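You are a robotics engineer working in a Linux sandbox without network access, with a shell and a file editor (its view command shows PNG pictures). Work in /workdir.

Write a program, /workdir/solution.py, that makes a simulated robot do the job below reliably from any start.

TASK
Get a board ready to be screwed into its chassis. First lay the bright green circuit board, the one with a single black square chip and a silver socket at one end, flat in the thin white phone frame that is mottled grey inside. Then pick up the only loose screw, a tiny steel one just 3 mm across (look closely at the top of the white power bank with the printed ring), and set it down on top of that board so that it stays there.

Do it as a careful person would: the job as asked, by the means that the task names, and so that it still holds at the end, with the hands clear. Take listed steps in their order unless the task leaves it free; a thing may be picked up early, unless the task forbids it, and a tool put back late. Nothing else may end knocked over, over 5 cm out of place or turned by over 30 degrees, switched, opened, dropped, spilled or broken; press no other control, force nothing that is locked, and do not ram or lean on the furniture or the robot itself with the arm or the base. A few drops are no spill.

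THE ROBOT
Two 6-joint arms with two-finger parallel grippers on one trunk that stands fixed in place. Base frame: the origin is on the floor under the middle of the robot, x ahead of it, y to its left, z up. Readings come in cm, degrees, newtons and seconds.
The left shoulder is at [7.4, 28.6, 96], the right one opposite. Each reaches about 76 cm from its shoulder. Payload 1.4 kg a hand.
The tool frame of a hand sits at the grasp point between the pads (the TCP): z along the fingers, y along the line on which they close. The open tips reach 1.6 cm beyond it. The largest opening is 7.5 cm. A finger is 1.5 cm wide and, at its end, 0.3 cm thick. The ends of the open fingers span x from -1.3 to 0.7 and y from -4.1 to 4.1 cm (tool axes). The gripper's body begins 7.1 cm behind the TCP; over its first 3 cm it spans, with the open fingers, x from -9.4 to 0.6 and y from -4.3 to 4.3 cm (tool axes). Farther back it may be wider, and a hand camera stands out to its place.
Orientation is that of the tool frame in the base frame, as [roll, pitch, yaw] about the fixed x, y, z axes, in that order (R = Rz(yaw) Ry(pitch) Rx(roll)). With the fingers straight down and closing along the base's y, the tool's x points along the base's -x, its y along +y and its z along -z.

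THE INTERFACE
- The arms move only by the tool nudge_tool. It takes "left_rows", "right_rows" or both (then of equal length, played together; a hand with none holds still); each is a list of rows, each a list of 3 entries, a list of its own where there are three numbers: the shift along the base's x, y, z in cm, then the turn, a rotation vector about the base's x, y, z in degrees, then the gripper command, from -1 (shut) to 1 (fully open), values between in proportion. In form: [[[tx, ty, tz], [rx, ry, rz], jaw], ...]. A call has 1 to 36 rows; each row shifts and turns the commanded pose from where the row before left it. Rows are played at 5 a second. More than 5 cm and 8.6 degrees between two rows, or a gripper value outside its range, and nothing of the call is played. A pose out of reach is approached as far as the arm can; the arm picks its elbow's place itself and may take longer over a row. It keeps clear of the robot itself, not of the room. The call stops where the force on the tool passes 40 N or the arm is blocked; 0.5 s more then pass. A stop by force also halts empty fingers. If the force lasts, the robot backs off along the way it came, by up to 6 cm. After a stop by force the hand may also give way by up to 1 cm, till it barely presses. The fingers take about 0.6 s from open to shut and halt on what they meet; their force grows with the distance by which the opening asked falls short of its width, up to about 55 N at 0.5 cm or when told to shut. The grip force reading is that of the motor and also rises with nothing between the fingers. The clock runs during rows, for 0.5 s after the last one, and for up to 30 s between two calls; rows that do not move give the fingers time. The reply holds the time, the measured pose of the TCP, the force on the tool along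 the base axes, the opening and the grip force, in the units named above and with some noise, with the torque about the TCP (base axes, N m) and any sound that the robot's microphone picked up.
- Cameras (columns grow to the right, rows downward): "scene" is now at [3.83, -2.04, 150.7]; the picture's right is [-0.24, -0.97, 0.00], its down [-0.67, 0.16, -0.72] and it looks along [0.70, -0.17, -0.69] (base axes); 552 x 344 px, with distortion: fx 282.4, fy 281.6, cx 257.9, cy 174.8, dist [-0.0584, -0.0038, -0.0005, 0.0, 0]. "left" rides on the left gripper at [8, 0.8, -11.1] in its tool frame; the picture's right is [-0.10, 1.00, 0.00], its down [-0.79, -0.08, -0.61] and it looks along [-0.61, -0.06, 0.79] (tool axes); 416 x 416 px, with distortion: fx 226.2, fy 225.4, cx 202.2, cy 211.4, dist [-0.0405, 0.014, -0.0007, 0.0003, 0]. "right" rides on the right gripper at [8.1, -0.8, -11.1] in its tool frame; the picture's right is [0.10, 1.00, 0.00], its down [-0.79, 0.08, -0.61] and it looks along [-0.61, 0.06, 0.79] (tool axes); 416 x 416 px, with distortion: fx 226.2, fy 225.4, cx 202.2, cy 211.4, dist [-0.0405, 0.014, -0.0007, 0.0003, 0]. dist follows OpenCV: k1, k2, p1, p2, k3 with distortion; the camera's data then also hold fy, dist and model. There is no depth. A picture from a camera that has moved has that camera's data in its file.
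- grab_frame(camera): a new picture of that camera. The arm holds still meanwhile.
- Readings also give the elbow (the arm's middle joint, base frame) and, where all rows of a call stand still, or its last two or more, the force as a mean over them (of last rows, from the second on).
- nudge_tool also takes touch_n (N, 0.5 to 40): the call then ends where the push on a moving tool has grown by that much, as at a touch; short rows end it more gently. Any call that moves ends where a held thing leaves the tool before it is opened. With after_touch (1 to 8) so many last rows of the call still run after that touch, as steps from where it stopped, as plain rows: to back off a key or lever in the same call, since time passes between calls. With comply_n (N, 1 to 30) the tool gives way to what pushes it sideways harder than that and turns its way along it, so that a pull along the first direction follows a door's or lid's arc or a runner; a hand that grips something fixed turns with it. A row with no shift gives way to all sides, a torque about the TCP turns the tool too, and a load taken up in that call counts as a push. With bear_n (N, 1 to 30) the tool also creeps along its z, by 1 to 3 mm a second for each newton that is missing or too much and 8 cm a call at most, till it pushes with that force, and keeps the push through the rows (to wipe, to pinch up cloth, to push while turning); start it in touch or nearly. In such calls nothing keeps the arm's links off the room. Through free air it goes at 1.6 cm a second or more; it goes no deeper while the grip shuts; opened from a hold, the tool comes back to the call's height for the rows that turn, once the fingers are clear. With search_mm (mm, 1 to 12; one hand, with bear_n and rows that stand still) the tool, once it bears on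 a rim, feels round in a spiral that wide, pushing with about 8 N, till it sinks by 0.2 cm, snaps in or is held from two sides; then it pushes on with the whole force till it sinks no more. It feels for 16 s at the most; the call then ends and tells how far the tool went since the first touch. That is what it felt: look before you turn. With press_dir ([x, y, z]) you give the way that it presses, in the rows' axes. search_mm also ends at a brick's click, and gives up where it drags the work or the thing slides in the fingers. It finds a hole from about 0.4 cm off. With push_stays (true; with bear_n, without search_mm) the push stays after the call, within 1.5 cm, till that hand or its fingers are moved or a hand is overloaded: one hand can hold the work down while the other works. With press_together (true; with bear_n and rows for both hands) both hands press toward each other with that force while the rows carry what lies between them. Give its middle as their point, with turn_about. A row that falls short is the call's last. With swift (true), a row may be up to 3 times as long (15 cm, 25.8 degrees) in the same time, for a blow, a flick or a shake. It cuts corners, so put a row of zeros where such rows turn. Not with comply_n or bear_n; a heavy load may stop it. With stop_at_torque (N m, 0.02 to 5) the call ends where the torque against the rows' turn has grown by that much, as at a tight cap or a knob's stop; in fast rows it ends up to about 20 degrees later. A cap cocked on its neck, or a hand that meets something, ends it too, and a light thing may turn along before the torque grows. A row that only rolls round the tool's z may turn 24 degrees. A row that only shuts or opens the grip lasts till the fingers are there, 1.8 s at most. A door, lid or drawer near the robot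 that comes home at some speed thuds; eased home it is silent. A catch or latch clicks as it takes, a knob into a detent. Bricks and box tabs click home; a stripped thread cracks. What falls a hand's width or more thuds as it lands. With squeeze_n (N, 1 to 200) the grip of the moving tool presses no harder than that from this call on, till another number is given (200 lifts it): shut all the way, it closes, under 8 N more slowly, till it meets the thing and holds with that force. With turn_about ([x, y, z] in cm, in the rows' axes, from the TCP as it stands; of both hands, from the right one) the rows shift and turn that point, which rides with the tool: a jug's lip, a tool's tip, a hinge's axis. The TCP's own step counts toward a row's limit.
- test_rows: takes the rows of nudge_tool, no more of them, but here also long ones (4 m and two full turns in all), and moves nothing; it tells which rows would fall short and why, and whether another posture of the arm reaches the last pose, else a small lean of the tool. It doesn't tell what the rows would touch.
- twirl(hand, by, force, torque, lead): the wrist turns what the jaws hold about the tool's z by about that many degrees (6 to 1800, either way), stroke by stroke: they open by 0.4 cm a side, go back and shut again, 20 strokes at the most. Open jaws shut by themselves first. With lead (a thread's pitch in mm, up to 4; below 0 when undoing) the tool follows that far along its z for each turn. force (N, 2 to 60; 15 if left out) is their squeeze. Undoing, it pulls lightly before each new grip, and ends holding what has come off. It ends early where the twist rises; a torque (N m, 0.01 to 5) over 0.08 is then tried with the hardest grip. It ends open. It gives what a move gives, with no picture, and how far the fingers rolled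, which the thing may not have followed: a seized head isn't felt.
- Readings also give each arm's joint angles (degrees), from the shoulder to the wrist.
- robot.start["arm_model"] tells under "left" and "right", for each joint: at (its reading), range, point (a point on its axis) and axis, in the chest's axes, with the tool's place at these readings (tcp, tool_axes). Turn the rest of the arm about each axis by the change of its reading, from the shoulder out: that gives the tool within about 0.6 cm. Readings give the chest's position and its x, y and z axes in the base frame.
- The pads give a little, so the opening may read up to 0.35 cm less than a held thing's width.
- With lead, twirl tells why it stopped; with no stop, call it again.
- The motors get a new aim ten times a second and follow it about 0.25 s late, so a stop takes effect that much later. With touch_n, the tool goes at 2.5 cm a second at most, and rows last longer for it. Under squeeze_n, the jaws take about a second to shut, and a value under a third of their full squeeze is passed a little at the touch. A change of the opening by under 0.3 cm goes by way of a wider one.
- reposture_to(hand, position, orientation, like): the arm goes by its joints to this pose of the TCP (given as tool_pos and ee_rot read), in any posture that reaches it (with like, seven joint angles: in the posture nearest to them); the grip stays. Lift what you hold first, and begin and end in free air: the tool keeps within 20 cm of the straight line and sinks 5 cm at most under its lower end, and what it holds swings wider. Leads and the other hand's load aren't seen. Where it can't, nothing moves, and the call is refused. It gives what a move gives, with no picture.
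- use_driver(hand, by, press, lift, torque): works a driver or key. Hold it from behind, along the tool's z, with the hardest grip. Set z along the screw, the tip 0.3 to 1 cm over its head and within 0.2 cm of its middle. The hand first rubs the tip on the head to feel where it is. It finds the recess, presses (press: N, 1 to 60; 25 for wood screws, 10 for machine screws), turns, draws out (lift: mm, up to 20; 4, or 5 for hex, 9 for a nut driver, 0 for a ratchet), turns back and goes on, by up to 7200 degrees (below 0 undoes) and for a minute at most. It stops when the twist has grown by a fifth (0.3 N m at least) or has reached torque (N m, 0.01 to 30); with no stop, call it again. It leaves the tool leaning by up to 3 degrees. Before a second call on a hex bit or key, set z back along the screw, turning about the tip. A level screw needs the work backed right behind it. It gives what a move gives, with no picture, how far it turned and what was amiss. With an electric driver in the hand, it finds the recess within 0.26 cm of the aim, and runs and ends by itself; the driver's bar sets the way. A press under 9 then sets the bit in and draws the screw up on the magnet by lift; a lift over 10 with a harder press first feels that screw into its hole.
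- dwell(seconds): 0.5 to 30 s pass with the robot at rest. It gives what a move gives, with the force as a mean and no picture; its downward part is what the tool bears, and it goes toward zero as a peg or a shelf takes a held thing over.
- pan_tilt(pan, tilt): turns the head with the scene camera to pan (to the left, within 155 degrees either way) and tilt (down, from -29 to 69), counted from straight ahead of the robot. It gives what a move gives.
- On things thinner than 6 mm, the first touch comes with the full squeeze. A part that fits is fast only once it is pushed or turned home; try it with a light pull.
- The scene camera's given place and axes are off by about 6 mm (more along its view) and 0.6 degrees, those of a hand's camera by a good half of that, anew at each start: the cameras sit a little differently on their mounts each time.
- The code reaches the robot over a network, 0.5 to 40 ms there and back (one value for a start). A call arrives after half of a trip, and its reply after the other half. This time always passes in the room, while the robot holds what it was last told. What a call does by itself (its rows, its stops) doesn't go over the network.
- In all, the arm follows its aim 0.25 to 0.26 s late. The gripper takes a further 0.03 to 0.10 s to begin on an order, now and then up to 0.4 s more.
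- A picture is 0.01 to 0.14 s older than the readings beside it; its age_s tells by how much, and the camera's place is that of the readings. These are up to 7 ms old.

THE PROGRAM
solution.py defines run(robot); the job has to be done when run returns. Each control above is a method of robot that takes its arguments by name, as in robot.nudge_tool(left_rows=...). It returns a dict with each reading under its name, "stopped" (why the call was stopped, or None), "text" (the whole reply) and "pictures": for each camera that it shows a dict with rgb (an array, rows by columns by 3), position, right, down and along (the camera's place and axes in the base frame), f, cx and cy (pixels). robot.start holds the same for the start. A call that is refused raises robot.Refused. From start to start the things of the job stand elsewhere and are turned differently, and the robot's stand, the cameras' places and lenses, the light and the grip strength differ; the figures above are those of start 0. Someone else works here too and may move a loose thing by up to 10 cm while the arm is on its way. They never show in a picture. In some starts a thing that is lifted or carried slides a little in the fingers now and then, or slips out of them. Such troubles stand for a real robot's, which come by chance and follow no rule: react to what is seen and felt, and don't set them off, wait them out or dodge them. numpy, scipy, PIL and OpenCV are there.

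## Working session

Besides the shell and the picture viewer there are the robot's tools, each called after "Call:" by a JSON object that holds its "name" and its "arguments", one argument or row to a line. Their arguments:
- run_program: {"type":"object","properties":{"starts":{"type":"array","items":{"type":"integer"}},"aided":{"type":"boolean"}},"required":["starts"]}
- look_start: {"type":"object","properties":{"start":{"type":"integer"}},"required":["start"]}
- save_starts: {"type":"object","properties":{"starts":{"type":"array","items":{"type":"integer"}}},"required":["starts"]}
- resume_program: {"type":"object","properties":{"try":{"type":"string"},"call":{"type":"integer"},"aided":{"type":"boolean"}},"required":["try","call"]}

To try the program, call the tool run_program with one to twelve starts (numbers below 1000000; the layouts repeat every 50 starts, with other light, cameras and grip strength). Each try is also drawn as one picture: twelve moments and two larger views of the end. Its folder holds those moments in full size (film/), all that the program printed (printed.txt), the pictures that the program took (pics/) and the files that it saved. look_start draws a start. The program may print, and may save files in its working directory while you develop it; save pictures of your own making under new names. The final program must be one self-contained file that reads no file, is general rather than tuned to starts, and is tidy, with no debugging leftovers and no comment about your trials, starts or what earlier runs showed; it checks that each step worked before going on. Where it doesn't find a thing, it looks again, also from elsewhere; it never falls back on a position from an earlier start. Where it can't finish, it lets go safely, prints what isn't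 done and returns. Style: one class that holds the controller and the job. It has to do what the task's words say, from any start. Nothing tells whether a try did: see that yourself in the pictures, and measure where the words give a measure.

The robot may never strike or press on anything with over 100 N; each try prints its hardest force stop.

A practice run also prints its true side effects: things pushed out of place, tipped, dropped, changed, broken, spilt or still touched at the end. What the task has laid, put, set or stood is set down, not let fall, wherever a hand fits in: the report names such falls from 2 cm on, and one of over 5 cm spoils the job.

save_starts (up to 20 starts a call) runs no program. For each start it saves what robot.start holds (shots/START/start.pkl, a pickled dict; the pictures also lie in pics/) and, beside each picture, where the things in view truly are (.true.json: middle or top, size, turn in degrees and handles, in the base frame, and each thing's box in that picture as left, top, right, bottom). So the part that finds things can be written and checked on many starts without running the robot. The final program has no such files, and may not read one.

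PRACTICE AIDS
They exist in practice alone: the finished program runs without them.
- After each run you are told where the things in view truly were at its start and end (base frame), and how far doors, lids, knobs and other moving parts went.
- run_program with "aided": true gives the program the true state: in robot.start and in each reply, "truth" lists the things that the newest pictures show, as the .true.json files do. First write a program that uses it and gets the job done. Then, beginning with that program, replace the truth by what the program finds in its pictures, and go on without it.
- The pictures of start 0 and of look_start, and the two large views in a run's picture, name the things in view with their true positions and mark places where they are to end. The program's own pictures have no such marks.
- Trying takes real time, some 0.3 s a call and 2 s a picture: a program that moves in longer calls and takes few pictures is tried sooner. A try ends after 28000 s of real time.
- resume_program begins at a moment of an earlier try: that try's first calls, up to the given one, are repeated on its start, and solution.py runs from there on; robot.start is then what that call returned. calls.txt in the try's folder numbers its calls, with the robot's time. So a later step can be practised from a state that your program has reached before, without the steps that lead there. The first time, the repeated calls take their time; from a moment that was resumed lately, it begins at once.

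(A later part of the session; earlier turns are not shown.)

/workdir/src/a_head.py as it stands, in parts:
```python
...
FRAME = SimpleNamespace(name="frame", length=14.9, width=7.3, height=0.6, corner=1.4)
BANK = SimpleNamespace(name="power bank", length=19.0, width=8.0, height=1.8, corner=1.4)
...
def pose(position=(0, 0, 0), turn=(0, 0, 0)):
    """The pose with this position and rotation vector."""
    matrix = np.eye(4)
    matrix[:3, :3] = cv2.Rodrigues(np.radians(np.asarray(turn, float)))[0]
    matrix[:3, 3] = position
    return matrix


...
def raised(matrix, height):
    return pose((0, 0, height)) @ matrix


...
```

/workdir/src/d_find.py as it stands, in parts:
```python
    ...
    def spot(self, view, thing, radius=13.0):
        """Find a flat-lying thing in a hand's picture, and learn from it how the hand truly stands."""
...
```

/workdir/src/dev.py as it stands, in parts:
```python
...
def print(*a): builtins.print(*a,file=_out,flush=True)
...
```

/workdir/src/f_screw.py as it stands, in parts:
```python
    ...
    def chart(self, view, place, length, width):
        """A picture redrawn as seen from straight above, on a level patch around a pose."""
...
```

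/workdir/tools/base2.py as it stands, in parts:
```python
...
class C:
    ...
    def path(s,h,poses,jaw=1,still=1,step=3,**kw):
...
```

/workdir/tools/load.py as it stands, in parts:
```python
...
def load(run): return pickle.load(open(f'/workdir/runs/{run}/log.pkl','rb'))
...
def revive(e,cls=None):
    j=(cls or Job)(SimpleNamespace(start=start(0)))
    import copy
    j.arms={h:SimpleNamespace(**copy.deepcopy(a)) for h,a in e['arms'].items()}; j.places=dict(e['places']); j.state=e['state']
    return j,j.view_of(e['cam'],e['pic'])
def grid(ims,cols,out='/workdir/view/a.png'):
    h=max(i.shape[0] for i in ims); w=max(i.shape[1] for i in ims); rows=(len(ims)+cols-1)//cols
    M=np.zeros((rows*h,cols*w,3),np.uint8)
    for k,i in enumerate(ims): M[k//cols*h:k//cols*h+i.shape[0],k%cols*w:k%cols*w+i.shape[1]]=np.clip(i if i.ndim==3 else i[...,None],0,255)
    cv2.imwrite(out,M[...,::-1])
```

```bash
cd /workdir && cat src/f_screw.py; cat tools/res.py tools/load.py tools/lg.py /tmp/z.py; cat /tmp/t7.py
```

```text
    # ------------------------------------------------------------------ seeing the screw

    def chart(self, view, place, length, width):
        """A picture redrawn as seen from straight above, on a level patch around a pose."""
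        x, y = np.meshgrid(np.arange(-length / 2, length / 2, CELL), np.arange(-width / 2, width / 2, CELL))
        points = apply(place, np.stack([x, y, 0 * x], -1))
        pixels = self.project(view, points).astype(np.float32)
        rgb = cv2.remap(view.rgb, pixels, None, cv2.INTER_CUBIC).clip(0)
        red, green, blue = np.log(rgb + 20).transpose(2, 0, 1)
        return SimpleNamespace(points=points, rgb=rgb, red=red, green=green, blue=blue,
                               known=self.sample(view.free, pixels) > 0.99)

    @staticmethod
    def marks(image, known, fine=0.09, coarse=0.4):
        """What stands out from its surroundings at about the screw's size."""
        sharp, soft = (blur(image * known, sigma) / (blur(known, sigma) + 1e-6) for sigma in (fine, coarse))
        return (sharp - soft) * known

    def specks_on_bank(self, view):
        """How like the screw each spot is: darker than the case but warmer than its print, or a flaw in the display."""
        bank = self.places[BANK.name]
        chart = self.chart(view, raised(bank, BANK.height + SCREW.height / 2), BANK.length + 1, BANK.width + 1)
        known = chart.known & (distance_outside(BANK, bank, chart.points) < 0)
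        for corner in apply(bank, BUTTON_CORNERS):
            known &= np.linalg.norm(chart.points - corner, axis=-1) > 1.1
        require(known.mean() > 0.1, "the power bank is out of view")
        shade = blur(chart.green * known, 0.1)
        black = known & (blur(chart.green, 0.15) < np.median(shade[known]) - 1.3)
        dim = chart.green * known < grow(shade, 0.75) - 0.45
        white = ~grow(~known | black | (blur(dim, 0.4) > 0.35), 0.25)
        warm, dark = self.marks(chart.red - chart.blue, white), -self.marks(chart.green, white)
        score = warm - dark * (warm * dark).sum() / (dark * dark).sum()
        score = score / (1.48 * np.median(np.abs(score[white]))) * np.clip(dark / 0.15, 0, 1)
        level = chart.rgb.mean(-1) / np.median(chart.rgb[white])
        flaw = blur(level - median_filter(level, (round(1.1 / CELL), 1)), 0.08)
        strip = cv2.erode(black.astype(np.uint8), np.ones((round(2 / CELL), round(0.4 / CELL))))
        display = (cv2.dilate(strip, np.ones((round(1.3 / CELL), round(1.6 / CELL)))) > 0) & ~grow(~known, 0.5)
        return chart.points, np.where(display, 70 * np.abs(flaw), score)

    def specks_on_bench(self, view, centre, radius):
        """How like the screw each spot is: paler than the brown wood all round it."""
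        chart = self.chart(view, pose((*centre[:2], BENCH_HEIGHT + SCREW.height / 2)), 2 * radius, 2 * radius)
        warm, pale = blur(chart.red - chart.blue, 0.5), blur(chart.blue, 0.08)
        ring = cv2.circle(np.zeros((31, 31), np.uint8), (15, 15), round(0.6 / CELL), 1, 3)
        wood = ~grow(~chart.known, 0.25) & (warm > 0.6 * np.median(warm[chart.known]))
        for thing in (BANK, FRAME):
            wood &= distance_outside(thing, self.places[thing.name], chart.points) > 0.3
        return chart.points, 60 * (pale - cv2.dilate(pale, ring)) * wood

    def specks_in_frame(self, thing):
        """How like the screw each spot of the board or the frame is: changed since before the screw was touched."""
        images, known = [], True
        for view in (self.bare_view, self.frame_view):
            place = view.places[thing.name]
            chart = self.chart(view, raised(place, thing.height), thing.length, thing.width)
            known &= chart.known & (distance_outside(thing, place, chart.points) < -0.15)
            if thing is FRAME:
                known &= distance_outside(BOARD, view.places[BOARD.name], chart.points) > 0.2
            images.append(chart.red)
        before, after = (self.marks(image, known, 0.08, 0.6) for image in images)
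        warp = np.eye(2, 3, dtype=np.float32)
        with suppress(cv2.error):
            warp = cv2.findTransformECC(after, before, warp, cv2.MOTION_AFFINE)[1]
        before = cv2.warpAffine(before, warp, before.shape[::-1], flags=cv2.INTER_LINEAR | cv2.WARP_INVERSE_MAP)
        change = np.maximum(after - grow(before, 0.1), -after - grow(-before, 0.1))
        return chart.points, 60 * change * ~grow(~known, 0.1)

    def search_bank(self, along):
        bank = self.places[BANK.name]
        hand, facing = self.nearer_hand(bank[:3, 3]), wrap(yaw_of(bank) - 90, 180)
        self.inspect(hand, BANK, facing, 18)
        ahead = apply(pose(self.places[BANK.name][:3, 3], (0, 0, facing)), (5, along, BANK.height + 3))
        self.travel(hand, resting_pose(ahead, facing + 2 * along, 34))
        view = self.look(hand)
        self.spot(view, BANK, radius=0)
        yield BANK, *self.specks_on_bank(view)

    def search_frame(self, _):
        require(self.board_is_seated(), "the board has left its seat")
        for thing in (BOARD, FRAME):
            yield thing, *self.specks_in_frame(thing)

    def search_bench(self, point):
        hand = self.nearer_hand(point)
        self.park(other_hand(hand))
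        self.travel(hand, self.viewpoint(hand, point))
        yield None, *self.specks_on_bench(self.look(hand), point, 7.5)

    def find_screw(self):
        """Search outward from where the screw was last, till a speck leaves no doubt; else take the likeliest."""
        def gap(thing, point):
            return distance_outside(thing, self.places[thing.name], point)

        last = self.screw if self.bare_view else self.places[BANK.name][:3, 3]
        searches = [(gap(BANK, last) + abs(along) / 10, self.search_bank, along) for along in (0, -5, 5)]
        if self.bare_view:
            searches.append((gap(FRAME, last), self.search_frame, None))
        for step in itertools.product(range(-33, 34, 11), repeat=2):
            point = np.r_[last[:2] + step, BENCH_HEIGHT]
            if min(np.hypot(*step), gap(BANK, point) + 5, gap(FRAME, point) + 5) < 16:
                searches.append((np.hypot(*step) + 1, self.search_bench, point))
        best, found = 5, None
        for _, search, where in sorted(searches, key=lambda entry: entry[0]):
            with suppress(RuntimeError):
                for support, points, score in search(where):
                    for miss in self.misses:
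                        score = score * np.where(np.linalg.norm((points - miss)[..., :2], axis=-1) < 0.7, 0.75, 1)
                    if score.max() > best:
                        best, found = score.max(), (points[np.unravel_index(score.argmax(), score.shape)], support)
            if best > 10:
                break
        require(found, "the screw is nowhere to be seen")
        point, self.support = found
        self.screw = np.r_[point[:2], BENCH_HEIGHT + (self.support.height if self.support else 0)]

    def sight_screw(self, view, touching=False):
        """Find the screw again close to its last place; fingers that touch tell the surface's true height."""
        if self.support:
            with suppress(RuntimeError):
                self.spot(view, self.support, radius=0)
        if self.support is FRAME:
            return self.screw
        points, score = self.specks_on_bank(view) if self.support else self.specks_on_bench(view, self.screw, 4)
        distance = np.linalg.norm((points - self.screw)[..., :2], axis=-1)
        score = score * (0.5 + 0.5 * np.exp(-distance ** 2 / 0.8)) * (distance < 3.5)
        require(score.max() > 5, "the screw is no longer where it was")
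        found, eye = points[np.unravel_index(score.argmax(), score.shape)], view.camera[:3, 3]
        self.screw = np.r_[found[:2], self.screw[2]]
        if touching:
            gap = apply(view.hand, TIP_CORNERS)[:, 2].min() - self.screw[2]
            found = found + (eye - found) * gap / (eye - found)[2]
        return np.r_[found[:2], self.screw[2]]

    # ------------------------------------------------------------------ moving the screw

    def crowding(self, target):
        """How far the open fingertips intrude on the bank's button or, down on the bench, on the things there."""
        tips = apply(target, list(itertools.product((-0.5, 0.7), np.linspace(-0.6, 0.6, 7) * SCREW.opening, [0])))
        gaps = [np.linalg.norm((tips - corner)[:, :2], axis=1) - 0.8
                for corner in apply(self.places[BANK.name], BUTTON_CORNERS)]
        gaps += [distance_outside(thing, self.places[thing.name], tips) for thing in (BANK, FRAME)
                 if distance_outside(thing, self.places[thing.name], target[:3, 3]) > 0]
        return max(0, 0.4 - np.min(gaps))

    def stance(self, hand, point, least_lean=14):
        """The easiest way for the fingertips to rest around a point, and its cost."""
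        best = SimpleNamespace(cost=np.inf, lean=np.inf)
        if not self.reaches(hand, resting_pose(point, self.bearing(hand, point), STEEPEST_LEAN), 3):
            return best
        for cost, turn, lean in sorted((0.3 * lean + abs(turn) / 10, turn, lean) for turn in range(-90, 91, 15)
                                       for lean in range(least_lean, STEEPEST_LEAN, 2)):
            yaw = self.bearing(hand, point) + turn
            target = resting_pose(point, yaw, lean)
            cost += 40 * self.crowding(target)
            if cost < best.cost:
                cost += self.strain(hand, target, 3)
                if cost < best.cost:
                    best = SimpleNamespace(cost=cost, yaw=yaw, lean=lean)
        return best

    def plan_screw(self):
        """The hand that takes the screw and where it puts it: on the board, or by the bank for the other hand."""
        picks = {hand: self.stance(hand, self.screw) for hand in HANDS}
        plans = []
        for hand, (spot, cost) in itertools.product(HANDS, SCREW_SPOTS.items()):
            put = self.stance(hand, apply(self.places[BOARD.name], (*spot, BOARD.height)))
            cost += put.cost + min(picks[hand].cost + 3 * max(0, picks[hand].lean - 34), 40)
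            plans.append((cost, hand, (*spot, BOARD.height), put.lean))
        cost, hand, spot, lean = min(plans)
        require(cost < np.inf, "the board is out of reach")
        if picks[hand].lean <= 40 or picks[other_hand(hand)].lean > 30:
            return hand, BOARD, spot, lean
        ends = [(end * (BANK.length / 2 + 5), 0, 0) for end in (1, -1)]
        spot = min(ends, key=lambda end: self.stance(hand, apply(self.places[BANK.name], end)).cost)
        return other_hand(hand), BANK, spot, 0

    def pick_screw(self, hand, least_lean):
        """Close in by sight till the fingertips rest on either side of the screw, and lift it."""
        def sight(touching=False):
            return resting_pose(self.sight_screw(self.look(hand), touching), stance.yaw, stance.lean)

        if self.support:
            self.inspect(hand, self.support)
        stance = self.stance(hand, self.screw, least_lean)
        require(stance.cost < np.inf, "the screw is out of reach")
        self.misses.append(self.screw)
        self.set_jaw(hand, SCREW.opening)
        target = self.approach(hand, resting_pose(self.screw, stance.yaw, stance.lean), (3,), sight)
        require(self.crowding(target) < 0.8, "the fingers have no room around the screw")
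        self.land(hand, target, (0.2, 0.5), 0.8, lambda: sight(True))
        self.set_jaw(hand, 0.9)
        self.grasp(hand, SCREW)
        self.look(hand)
        self.misses.pop()
        return stance.lean

    def put_screw(self, hand, thing, spot, least_lean):
        """Carry the screw low over the bench, set the fingertips down on a spot in a thing's axes and let go."""
        def target():
            return resting_pose(apply(self.places[thing.name], spot), stance.yaw, stance.lean)

        def sight():
            with suppress(RuntimeError):
                self.spot(self.look(hand), FRAME if thing is BOARD else thing)
            return target()

        stance = self.stance(hand, apply(self.places[thing.name], spot), least_lean)
        require(stance.cost < np.inf, "the place for the screw is out of reach")
        self.land(hand, self.approach(hand, target(), (2.5,), sight), (0.6, 0.6), 0.8)
        self.release(hand)

    def move_screw(self):
        hand, thing, spot, lean = self.plan_screw()
        if thing is BOARD and hand != self.frame_view.name:
            self.inspect(hand, FRAME)
        self.bare_view = self.bare_view or self.frame_view
        lean = self.pick_screw(hand, max(14, lean - 16))
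        try:
            self.put_screw(hand, thing, spot, max(14, lean - 10))
        finally:
            if not self.holds(hand):
                self.screw, self.support = self.where(hand)[:3, 3], None

    def set_screw(self):
        for _ in range(3):
            self.find_screw()
            if self.support is BOARD:
                return
            self.move_screw()
        require(False, "the screw keeps ending up elsewhere")
import sys,glob,re,pickle,numpy as np
# res.py runprefix [v]: board pose in the frame, screw in the board's axes (last logged truth), and the main events
for d in sorted(glob.glob(f'/workdir/runs/{sys.argv[1]}_*'),key=lambda d:int(d.split('start')[1])):
    try: L=pickle.load(open(d+'/log.pkl','rb'))
    except Exception: print(d,'no log'); continue
    T={}; when=None
    for i,e in enumerate(L):
        T.update(e['truth'])
        if 'tiny loose screw' in e['truth']: when=i
    def loc(a,b):
        y=np.radians(b['yaw']); v=np.array(a['centre'])-b['centre']; return (v[0]*np.cos(y)+v[1]*np.sin(y),v[1]*np.cos(y)-v[0]*np.sin(y),v[2])
    s=''
    if 'charging board' in T:
        b,f=T['charging board'],T['white phone frame']
        s='board %.1f %.1f %.1f'%loc(b,f)+' yaw %.0f'%((b['yaw']-f['yaw']+90)%180-90)
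        if when is not None: s+=' | screw %.1f %.1f %.1f'%loc(T['tiny loose screw'],b)+' tilt %s at look %d/%d'%(T['tiny loose screw']['tilt'],when,len(L)-1)
    print(d.split('/')[-1],s,'t=%.0f'%L[-1]['state']['clock'])
    o=open(d+'/out.txt').read().splitlines(); ev=[]
    for l in o:
        if re.match(r'^(Starting|Not done|\w*Error|Traceback)',l): ev.append(l.replace('Starting afresh','!')[:90])
        elif len(sys.argv)>2 and l.startswith(('PLAN','FOUND')): ev.append(l)
        elif len(sys.argv)>2 and 'PICKED' in l: ev.append(re.sub(r' true.* op',' op',l).strip())
    print('    '+' | '.join(ev)[:1500]) if ev else 0
import sys,pickle,os,glob; sys.path.insert(0,'/workdir/tools')
from kin import start,truth
exec(''.join(open(f).read() for f in sorted(glob.glob('/workdir/src/[a-g]_*.py'))))
np.set_printoptions(precision=2,suppress=True,linewidth=200)
def load(run): return pickle.load(open(f'/workdir/runs/{run}/log.pkl','rb'))
_j=None
def revive(e,cls=None):
    j=(cls or Job)(SimpleNamespace(start=start(0)))
    import copy
    j.arms={h:SimpleNamespace(**copy.deepcopy(a)) for h,a in e['arms'].items()}; j.places=dict(e['places']); j.state=e['state']
    return j,j.view_of(e['cam'],e['pic'])
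def grid(ims,cols,out='/workdir/view/a.png'):
    h=max(i.shape[0] for i in ims); w=max(i.shape[1] for i in ims); rows=(len(ims)+cols-1)//cols
    M=np.zeros((rows*h,cols*w,3),np.uint8)
    for k,i in enumerate(ims): M[k//cols*h:k//cols*h+i.shape[0],k%cols*w:k%cols*w+i.shape[1]]=np.clip(i if i.ndim==3 else i[...,None],0,255)
    cv2.imwrite(out,M[...,::-1])
import sys,pickle,cv2,numpy as np
# lg.py run scale cols idx[,idx..] [x0,y0,x1,y1]
L=pickle.load(open(f'/workdir/runs/{sys.argv[1]}/log.pkl','rb')); sc=float(sys.argv[2]); cols=int(sys.argv[3]); ims=[]
for i in map(int,sys.argv[4].split(',')):
    im=L[i]['pic']['rgb'][...,::-1]
    if len(sys.argv)>5:
        x0,y0,x1,y1=map(int,sys.argv[5].split(',')); im=im[y0:y1,x0:x1]
    im=cv2.resize(im,None,fx=sc,fy=sc,interpolation=cv2.INTER_CUBIC); cv2.putText(im,'#%d'%i,(3,14),0,0.5,(0,255,255),1); ims.append(im)
h=max(i.shape[0] for i in ims); w=max(i.shape[1] for i in ims); rows=(len(ims)+cols-1)//cols
M=np.zeros((rows*h,cols*w,3),np.uint8)
for k,i in enumerate(ims): M[k//cols*h:k//cols*h+i.shape[0],k%cols*w:k%cols*w+i.shape[1]]=i
cv2.imwrite('/workdir/view/a.png',M)
import sys; sys.path.insert(0,'/workdir/tools')
from load import *
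ims=[]; cols=int(sys.argv[1])
for spec in sys.argv[2:]:
    r,idx=spec.split(':'); L=load(r)
    for i in map(int,idx.split(',')):
        e=L[i]; j,v=revive(e); c=j.project(v,apply(v.hand,(0.5,0,0))).astype(int); im=e['pic']['rgb'][c[1]-14:c[1]+14,c[0]-26:c[0]+26].astype(np.float32)
        im=255*(im/np.percentile(im,99)).clip(0,1)**0.7
        im=cv2.resize(im,None,fx=7.3,fy=7.3,interpolation=cv2.INTER_CUBIC); cv2.putText(im,f'{r[9:]} #{i}',(3,14),0,.5,(255,0,0),1); ims.append(im)
grid(ims,cols)
def body(j):
    j.get_ready(); j.survey(); h='right' if j.places['power bank'][1,3]<12.5 else 'left'; a=j.arms[h]
    rng=np.random.default_rng(int(j.places['board'][0,3]*100))
    G=lambda:'%.2f/%.0f'%(j.state[h+'_opening'],j.state[h+'_finger_force'])
    for o in (.24,.2,.17,.14,.11):
        R=[]
        for k in range(4):
            j.set_jaw(h,.9,squeeze_n=200); j.set_jaw(h,o); R.append(G())
        print('AIR',h,o,*R)
    j.set_jaw(h,7.5); j.find_screw(); j.inspect(h,BANK)
    for n in range(18):
      try:
        lean=[6,18,30,38][n%4]; S=j.screw.copy()
        while lean<47 and j.strain(h,resting_pose(S,j.bearing(h,S),lean),3)>2: lean+=2
        yaw=j.bearing(h,S); loc=None; dx=-rng.uniform(-.15,.25)
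        def sight(touching=False):
            nonlocal S,loc
            v=j.look(h); S=j.sight_screw(v,touching)
            if touching:
                low=apply(v.hand,TIP_CORNERS)[:,2].min(); loc=np.r_[apply(inverse(v.hand),np.r_[S[:2],low+.15])[:2],low-S[2]]
            return resting_pose(S,yaw,lean)@pose((dx,0,0))
        j.set_jaw(h,3)
        T=j.approach(h,resting_pose(S,yaw,lean),(3,),sight)
        j.land(h,T,(0.25,0.4),0.8,lambda:sight(True)); R=[]; idx=len(j.log)-1; z0=j.reading(h)
        for press in (0,.7,.7):
            j.set_jaw(h,.9)
            if press: j.play(h,[j.swung(h,a.aim,-press)],speed=2.5)
            j.set_jaw(h,.21); R.append(G()+'(%.2f %.2f %.2f)'%tuple(apply(inverse(z0),j.reading(h)[:3,3])))
        held=j.state[h+'_finger_force']>2.5
        j.look(h)
        if held and n>=7:
            a.load=SCREW; j.rise(h); R.append('up '+G()); j.look(h)
            P=apply(j.places['power bank'],(0,0,1.8))+[rng.uniform(-1.3,1.3),rng.uniform(5.3,6.8) if h=='left' else rng.uniform(-1.8,-.8),0]; l2=min(lean+int(rng.choice([0,20,40])),46)
            while j.strain(h,resting_pose(P,j.bearing(h,P),l2),3)>2 and l2<46: l2+=2
            T=resting_pose(P,j.bearing(h,P),l2); j.travel(h,raised(T,2)); j.land(h,T,(1,1),0.8); R.append('put %d '%l2+G())
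            j.screw=np.r_[j.where(h)[:2,3],77.8]; a.load=None
        else: j.play(h,[j.swung(h,a.aim,1.4)],speed=2.5)
        j.set_jaw(h,1.7); j.lift(h,3); t=j.truth.get('tiny loose screw')
        print('CYCLE',h[0],'lean',lean,'loc',loc,'#%d'%idx,*R,t and t['tilt'])
      except RuntimeError as e:
        print('TROUBLE',e); a.load=None; j.rise(h); j.set_jaw(h,3); j.find_screw(); j.inspect(h,BANK)
        if j.support is not BANK: break
    j.withdraw()
def run(robot): guarded(robot,body)
```

```bash
cd /workdir && ls runs | sed 's/_start.*//' | uniq -c | tr '\n' ';'; ls runs | grep -E '^0(2[3-9]|30)' | tr '\n' ' '; echo; grep -nE 'look#|specks|TROUBLE|FOUND' runs/030_start21/out.txt | head -40; python3 -c "
import json;d=json.load(open('shots/21/pics/000_scene.true.json'));
for t in (d if isinstance(d,list) else d.get('things',d)): print(t)" 2>&1 | cut -c1-220 | head -30
```

```text
      1 003;      1 004;      2 005;      1 006;      4 007;      4 008;      1 009;      1 010;      1 011;      2 012;      1 013;      2 014;      3 015;      4 016;      6 017;      1 018;      2 019;      2 020;      6 021;      8 022;      8 023;      8 024;      6 025;      5 026;      4 027;      8 028;     10 029;      6 030;023_start0 023_start1 023_start10 023_start14 023_start21 023_start3 023_start34 023_start9 024_start0 024_start1 024_start10 024_start14 024_start2 024_start21 024_start34 024_start9 025_start0 025_start1 025_start2 025_start21 025_start34 025_start9 026_start0 026_start1 026_start14 026_start34 026_start9 027_start14 027_start34 027_start84 027_start9 028_start1 028_start10 028_start13 028_start14 028_start24 028_start4 028_start6 028_start9 029_start1 029_start11 029_start16 029_start20 029_start21 029_start22 029_start25 029_start31 029_start35 029_start6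 030_start1 030_start20 030_start21 030_start22 030_start31 030_start35 
5:  look#0 scene t=22 board[36.4, -8.7, 76.3]/-123.0/0
53:  look#1 left t=81 board[36.4, -8.7, 76.3]/-123.0/0
55:  look#2 left t=84 board[36.4, -8.7, 76.3]/-123.0/0 screw[42.9, 11.9, 77.9]/-90.0/0
57:    specks bank 28.3@[43.5 13.1] 6.6@[43.5  2.2] 4.2@[43.8  9. ]
58:FOUND [43.48 13.06 77.8 ] power bank
59:  look#3 right t=96 board[36.4, -8.7, 76.3]/-123.0/0 screw[42.9, 11.9, 77.9]/-90.0/0
62:  look#4 right t=101 board[36.4, -8.7, 76.3]/-123.0/0 screw[43.8, 2.6, 77.9]/-93.0/0
64:    specks bank 5.7@[45.1 14.5] 4.9@[42.4 13.1] 4.8@[44.6 13.2]
65:TROUBLE the screw is no longer where it was
68:  look#5 left t=116 board[36.4, -8.7, 76.3]/-123.0/0 screw[43.8, 2.6, 77.9]/-93.0/0
70:  look#6 left t=118 board[36.4, -8.7, 76.3]/-123.0/0 screw[43.8, 2.6, 77.9]/-93.0/0
72:    specks bank 6.9@[43.4  2.2] 4.9@[43.7  9. ] 4.8@[43.1 12.8]
73:  look#7 left t=120 board[36.4, -8.7, 76.3]/-123.0/0 screw[43.8, 2.6, 77.9]/-93.0/0
75:  look#8 left t=123 board[36.4, -8.7, 76.3]/-123.0/0 screw[43.8, 2.6, 77.9]/-93.0/0
76:  look#9 left t=125 board[36.4, -8.7, 76.3]/-123.0/0 screw[43.8, 2.6, 77.9]/-93.0/0
78:  look#10 left t=128 board[36.4, -8.7, 76.3]/-123.0/0 screw[43.8, 2.6, 77.9]/-93.0/0
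79:  look#11 left t=130 board[36.4, -8.7, 76.3]/-123.0/0 screw[43.8, 2.6, 77.9]/-93.0/0
80:    specks wood 2.0@[50.4 13.2] 1.9@[36.1 17.2] 1.6@[50.2  9.3]
81:  look#12 left t=133 board[36.4, -8.7, 76.3]/-123.0/0 screw[43.8, 2.6, 77.9]/-93.0/0
82:    specks wood 9.3@[25.   4.4] 2.8@[26.6  4.1] 1.7@[31.9 15.7]
83:  look#13 left t=136 board[36.4, -8.7, 76.3]/-123.0/0 screw[43.8, 2.6, 77.9]/-93.0/0
84:    specks wood 7.7@[50.4  0.6] 4.7@[50.8  1.5] 1.9@[50.4  7.8]
85:  look#14 left t=139 board[36.4, -8.7, 76.3]/-123.0/0 screw[43.8, 2.6, 77.9]/-93.0/0
86:    specks wood 2.2@[36.3 29.5] 2.2@[50.6 29.9] 1.2@[45.4 25.3]
87:  look#15 left t=142 board[36.4, -8.7, 76.3]/-123.0/0 screw[43.8, 2.6, 77.9]/-93.0/0
88:    specks wood 7.9@[58.6  4.6] 2.1@[57.4 18.9] 1.9@[56.5  7.7]
89:  look#16 left t=145 board[36.4, -8.7, 76.3]/-123.0/0 screw[43.8, 2.6, 77.9]/-93.0/0
90:    specks wood 2.0@[39.  -1.3] 1.7@[38.  -0.4] 1.4@[34.4  3. ]
91:  look#17 left t=148 board[36.4, -8.7, 76.3]/-123.0/0 screw[43.8, 2.6, 77.9]/-93.0/0
92:    specks wood 2.5@[33.5 15.2] 2.4@[36.3 29.9] 1.8@[39.9 29.7]
93:  look#18 left t=152 board[36.4, -8.7, 76.3]/-123.0/0 screw[43.8, 2.6, 77.9]/-93.0/0
94:    specks wood 31.1@[58.5 -0.1] 10.9@[58.3  2. ] 6.6@[58.2  4.8]
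95:FOUND [58.52 -0.11 76.  ] None
96:  look#19 right t=164 board[36.4, -8.7, 76.3]/-123.0/0 screw[43.8, 2.6, 77.9]/-93.0/0
{'name': 'charging board', 'centre': [36.4, -8.7, 76.3], 'size': [9.0, 6.0, 0.6], 'yaw': -123.0, 'tilt': 0, 'foot_top_z': [76.0, 76.6], 'box': [237, 165, 280, 196]}
{'name': 'white phone frame', 'centre': [48.0, -7.0, 76.3], 'size': [14.8, 7.2, 0.6], 'yaw': -90.0, 'tilt': 0, 'foot_top_z': [76.0, 76.6], 'box': [214, 126, 274, 158]}
{'name': 'wireless power bank', 'centre': [42.9, 10.0, 76.9], 'size': [8.0, 19.0, 1.8], 'yaw': 0.0, 'tilt': 0, 'foot_top_z': [76.0, 77.8], 'box': [140, 148, 220, 192]}
{'name': 'power bank button', 'centre': [45.4, 1.9, 77.9], 'handles': [[45.4, 1.9, 78.0]], 'moves': 'slides', 'axis': [0.0, 0.0, -1.0], 'now': -0.0, 'shut_open': [0.0, 0.2]}
{'name': 'red opened phone', 'centre': [63.5, 2.0, 76.4], 'size': [7.3, 15.0, 0.8], 'yaw': -90.0, 'tilt': 0, 'foot_top_z': [76.0, 76.8], 'box': [185, 79, 218, 125]}
{'name': 'hot plate dial', 'centre': [78.5, -12.8, 78.8], 'moves': 'turns', 'axis': [1.0, 0.0, 0.0], 'pivot': [79.3, -12.8, 78.8], 'now': -50.0, 'shut_open': [-50.0, 50.0], 'box': [239, 45, 248, 54]}
```

View /workdir/start0/pics/000_scene.png

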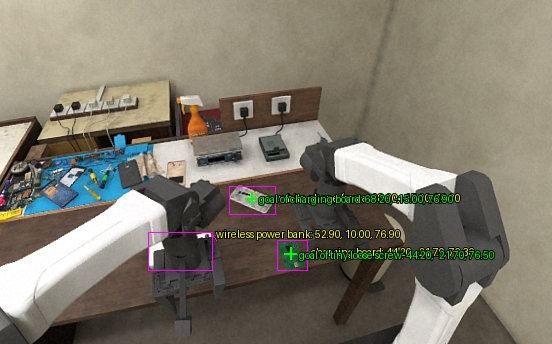

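```bash
cd /workdir && python3 tools/lg.py 030_start21 1.1 3 2,4,5,6,8,10
```

```text
(no output)
```

View /workdir/view/a.png

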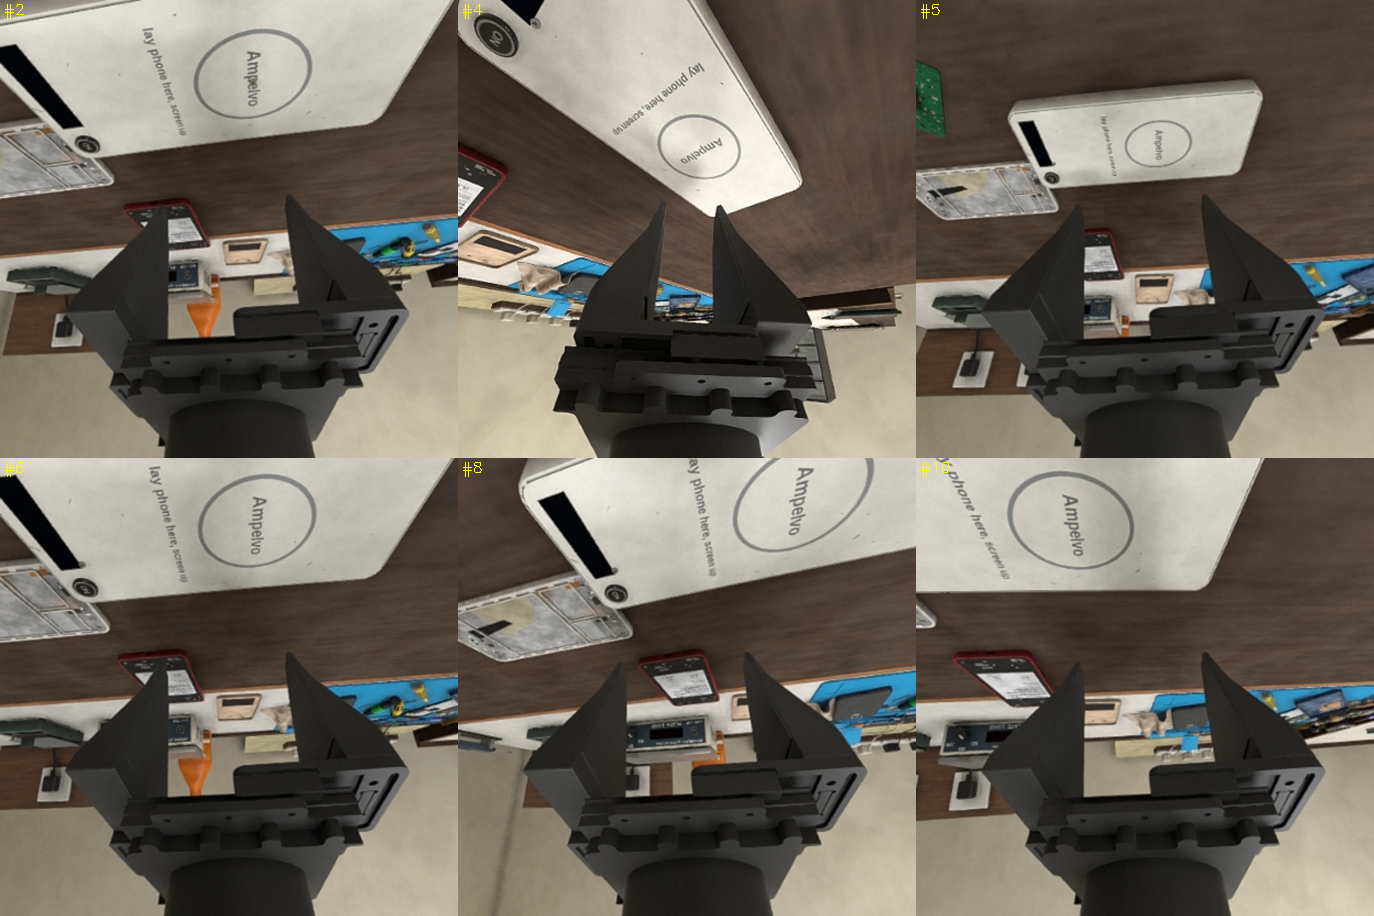

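```bash
cd /workdir && cat > /tmp/q1.py <<'E'
import sys; sys.path.insert(0,'/workdir/tools')
from load import *
L=load('030_start21'); ims=[]
for i in (2,4,6,8):
    j,v=revive(L[i])
    try: j.spot(v,BANK,radius=0)
    except RuntimeError as e: print(i,e)
    b=j.places['power bank']
    if b[1,0]<0: b=b@pose(turn=(0,0,180))
    c=j.chart(v,raised(b,1.95)@pose((-6.5,0,0)),7,9)
    ims.append(cv2.resize(c.rgb,None,fx=2.4,fy=2.4,interpolation=cv2.INTER_CUBIC))
grid(ims,4)
E
python3 /tmp/q1.py
```

```text
8 the left hand's camera doesn't find the power bank
```

View /workdir/view/a.png

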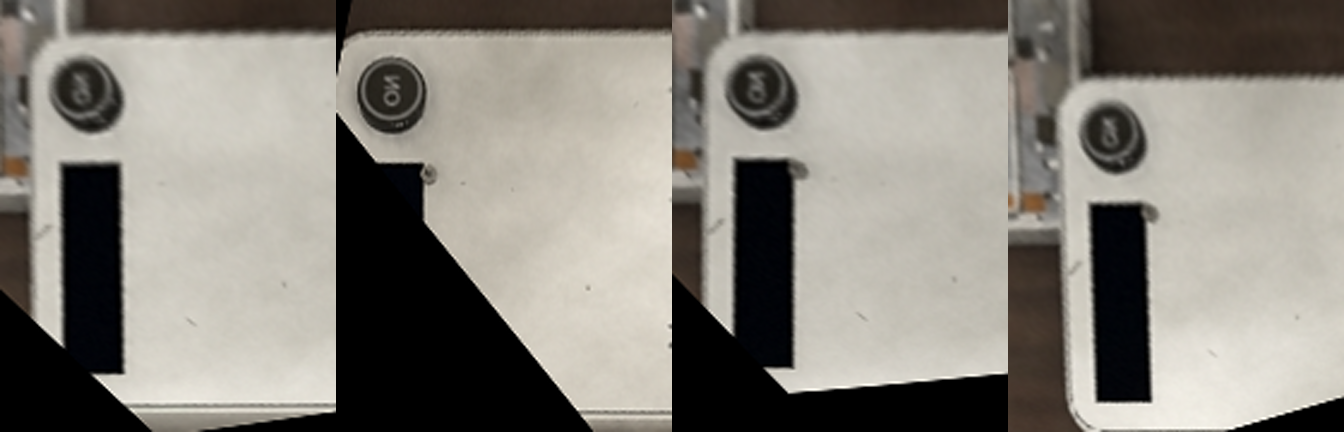

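```bash
cd /workdir && for s in 1 9 13 14 6 4 10 24; do echo "== $s"; grep -nE 'look#|specks (board|frame)|PLAN|FOUND|PICKED|Starting' runs/028_start$s/out.txt | awk '/look#/{l=$2" "$3; next} {sub(/^[0-9]+: */,""); print l, substr($0,1,110)}' | head -14; done
```

```text
== 1
look#11 left FOUND [42.95 21.16 77.8 ] power bank
look#11 left PLAN left board ((2, 0, 0.16), 14) 0.6s
look#17 left PICKED lean 14 l true [44.18 21.42 79.86] lag [-0.26  0.13 -0.44] [0.1 0.9 0.1] F [2.1, -0.5, -2.4] op 0.1 2.5
look#19 right specks board 42.0@[47.3 -1.3] 7.9@[51.8 -3.7] 6.7@[49.2 -3.8]
look#19 right specks frame 10.5@[54.3 -3.5] 10.5@[46.5  3.3] 8.1@[42.9  0.8]
look#19 right FOUND [47.29 -1.26 76.16] board
== 9
look#6 left Starting afresh: the left hand can't reach its goal.
look#17 left FOUND [48.09 21.62 77.8 ] power bank
look#17 left PLAN left board ((2, 0, 0.16), 42) 3.2s
look#22 left PICKED lean 26 l true [48.89 21.68 79.52] lag [-0.39  0.08 -0.78] [0.3 1.3 0.1] F [-0.3, 0.3, -3.2] op 0.0 51.
look#24 left specks board 29.9@[64.5  0.4] 17.7@[65.6 -1.4] 11.6@[66.9 -0.3]
look#24 left specks frame 14.8@[62.1  4.8] 11.6@[72.7 -1.5] 10.1@[59.1 -0.9]
look#24 left FOUND [64.46  0.36 76.16] board
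== 13
look#3 right Starting afresh: the right hand's camera doesn't find the frame.
look#14 left FOUND [47.93 16.15 77.8 ] power bank
look#14 left PLAN left board ((2.1, -1.2, 0.16), 42) 2.5s
look#19 left PICKED lean 26 l true [49.13 16.04 79.66] lag [-0.21  0.12 -0.64] [0.1 0.7 0.1] F [3.8, -0.9, -1.2] op 0.22 11
look#21 right specks board 39.5@[59.1 -9. ] 7.2@[63.4 -5.8] 6.1@[58.8 -4.8]
look#21 right specks frame 7.2@[61.3 -0.7] 5.5@[ 57.2 -11.5] 4.4@[ 61.2 -13.8]
look#21 right FOUND [59.1  -8.96 76.16] board
== 14
look#6 right Starting afresh: the right hand stopped: stopped in row 14 (right hand): the held thing left the tool; the com
look#10 scene Starting afresh: not found on the bench: board.
look#24 left FOUND [42.88 16.26 77.8 ] power bank
look#24 left PLAN left board ((2, 0, 0.16), 14) 0.5s
look#30 left PICKED lean 14 l true [43.86 16.09 79.25] lag [-0.33  0.16 -1.05] [0.6 1.6 0.1] F [0.0, 0.6, -1.7] op 0.0 55.5
look#32 right specks board 39.5@[48.3 -3.6] 8.3@[46.9  1.9] 7.5@[45.6 -1.4]
look#32 right specks frame 10.9@[45.4 -6.2] 7.1@[46.4 -6.3] 6.2@[49.5  3.9]
look#32 right FOUND [48.3  -3.62 76.16] board
== 6
look#10 left FOUND [48.13 17.39 77.8 ] power bank
look#10 left PLAN left power bank ((-14.5, 0, 0), 0) 1.8s
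look#15 left PICKED lean 14 l true [48.81 17.06 79.78] lag [-0.28  0.05 -0.52] [ 0.3  0.8 -0.1] F [4.0, -0.1, -1.9] op 0.11
look#17 right FOUND [49.44 -0.51 76.  ] None
look#17 right PLAN right board ((2, 0, 0.16), 40) 1.3s
look#21 right PICKED lean 24 r true [50.5  -0.25 79.4 ] lag [-0.22 -0.21 -0.89] [-0.5  0.7 -0.1] F [4.8, 3.7, -1.2] op 0.08 
look#23 right specks board 39.5@[ 65.4 -10.5] 17.4@[66.8 -8.3] 14.0@[68.  -6.5]
look#23 right specks frame 12.3@[68.8 -2.4] 11.9@[68.2 -3.8] 10.9@[67.7 -3. ]
look#23 right FOUND [ 65.44 -10.48  76.16] board
== 4
look#11 left FOUND [53.01 16.6  77.8 ] power bank
look#11 left PLAN left power bank ((-14.5, 0, 0), 0) 2.2s
look#16 left PICKED lean 14 l true [53.54 16.52 79.37] lag [-0.39  0.1  -0.93] [0.4 1.1 0. ] F [4.3, -1.4, -1.4] op 0.01 38
look#18 right FOUND [54.32  0.64 76.  ] None
look#18 right PLAN right board ((2.1, -1.2, 0.16), 46) 1.6s
look#21 right Starting afresh: the fingers missed the screw.
look#31 right specks board 14.1@[ 67.2 -10.6] 13.5@[69.2 -9.3] 8.8@[ 67.7 -12. ]
look#31 right specks frame 7.2@[ 72.4 -12.7] 6.5@[ 73.6 -15. ] 6.4@[ 74.3 -14.4]
look#31 right FOUND [ 67.23 -10.6   76.16] board
== 10
look#10 left FOUND [52.94 16.31 77.8 ] power bank
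look#10 left PLAN left power bank ((-14.5, 0, 0), 0) 2.6s
look#16 left PICKED lean 14 l true [53.7  16.36 79.24] lag [-0.33  0.01 -1.06] [ 0.2  1.1 -0.1] F [3.5, -0.7, -0.8] op 0.06
look#18 right FOUND [54.49  1.41 76.  ] None
look#18 right PLAN right board ((2, 0, 0.16), 44) 2.4s
look#22 right PICKED lean 28 r true [56.21  2.5  78.84] lag [-0.42 -0.23 -1.43] [-0.7  1.2  0.1] F [0.6, -0.1, -0.5] op 0.0 
look#24 right specks board 12.5@[73.3 -5.4] 9.0@[71.  -9.8] 7.4@[72. -7.]
look#24 right specks frame 12.5@[ 68.  -13.2] 7.7@[ 71.1 -14.3] 7.1@[ 65.5 -12.3]
look#24 right FOUND [ 68.03 -13.2   76.6 ] frame
look#24 right PLAN right board ((2, 0, 0.16), 44) 2.0s
look#31 right PICKED lean 40 r true [ 68.39 -13.72  79.33] lag [-0.33 -0.02 -0.97] [-0.1  1.   0.2] F [2.7, -0.9, -1.2] op 0
look#33 right Starting afresh: the screw keeps ending up elsewhere.
look#41 right Starting afresh: the right hand can't reach down there.
look#49 right Starting afresh: the right hand can't reach down there.
== 24
look#8 right Starting afresh: the right hand stopped: stopped in row 8 (right hand): the held thing left the tool; the comm
look#12 left FOUND [48.14 12.41 77.8 ] power bank
look#12 left PLAN right board ((2, 0, 0.16), 30) 1.6s
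look#16 right Starting afresh: the fingers missed the screw.
look#32 left FOUND [63.33 -1.42 76.  ] None
look#32 left PLAN right board ((2, 0, 0.16), 30) 1.8s
look#32 left Starting afresh: the right hand fell short of its goal.
look#33 scene Starting afresh: the right hand fell short of its goal.
look#34 scene Starting afresh: the right hand fell short of its goal.
look#37 right FOUND [62.53 -0.87 76.  ] None
look#37 right PLAN right board ((2, 0, 0.16), 30) 1.4s
look#37 right Starting afresh: the right hand fell short of its goal.
look#38 scene Starting afresh: the right hand fell short of its goal.
look#39 scene Starting afresh: the right hand fell short of its goal.
```

```bash
cd /workdir && cat > /tmp/q2.py <<'E'
import sys; sys.path.insert(0,'/workdir/tools')
from load import *
ims=[]
for r,idx in (('028_start1',(9,19)),('028_start9',(15,24)),('028_start6',(8,23)),('028_start10',(8,24)),('028_start4',(9,31)),('028_start13',(12,21))):
  L=load(r)
  for i in idx:
    j,v=revive(L[i])
    try: j.spot(v,FRAME); 
    except RuntimeError as e: print(r,i,e)
    f=j.places['frame']
    c=j.chart(v,raised(f,.7),16,8.5)
    im=cv2.resize(255*(c.rgb/np.percentile(c.rgb,99.5)).clip(0,1)**.8,None,fx=1.4,fy=1.4,interpolation=cv2.INTER_CUBIC)
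    cv2.putText(im,f'{r[4:]} #{i} {L[i]["cam"]}',(3,14),0,.5,(255,255,0),1); ims.append(im)
grid(ims,4)
E
python3 /tmp/q2.py
```

```text
(no output)
```

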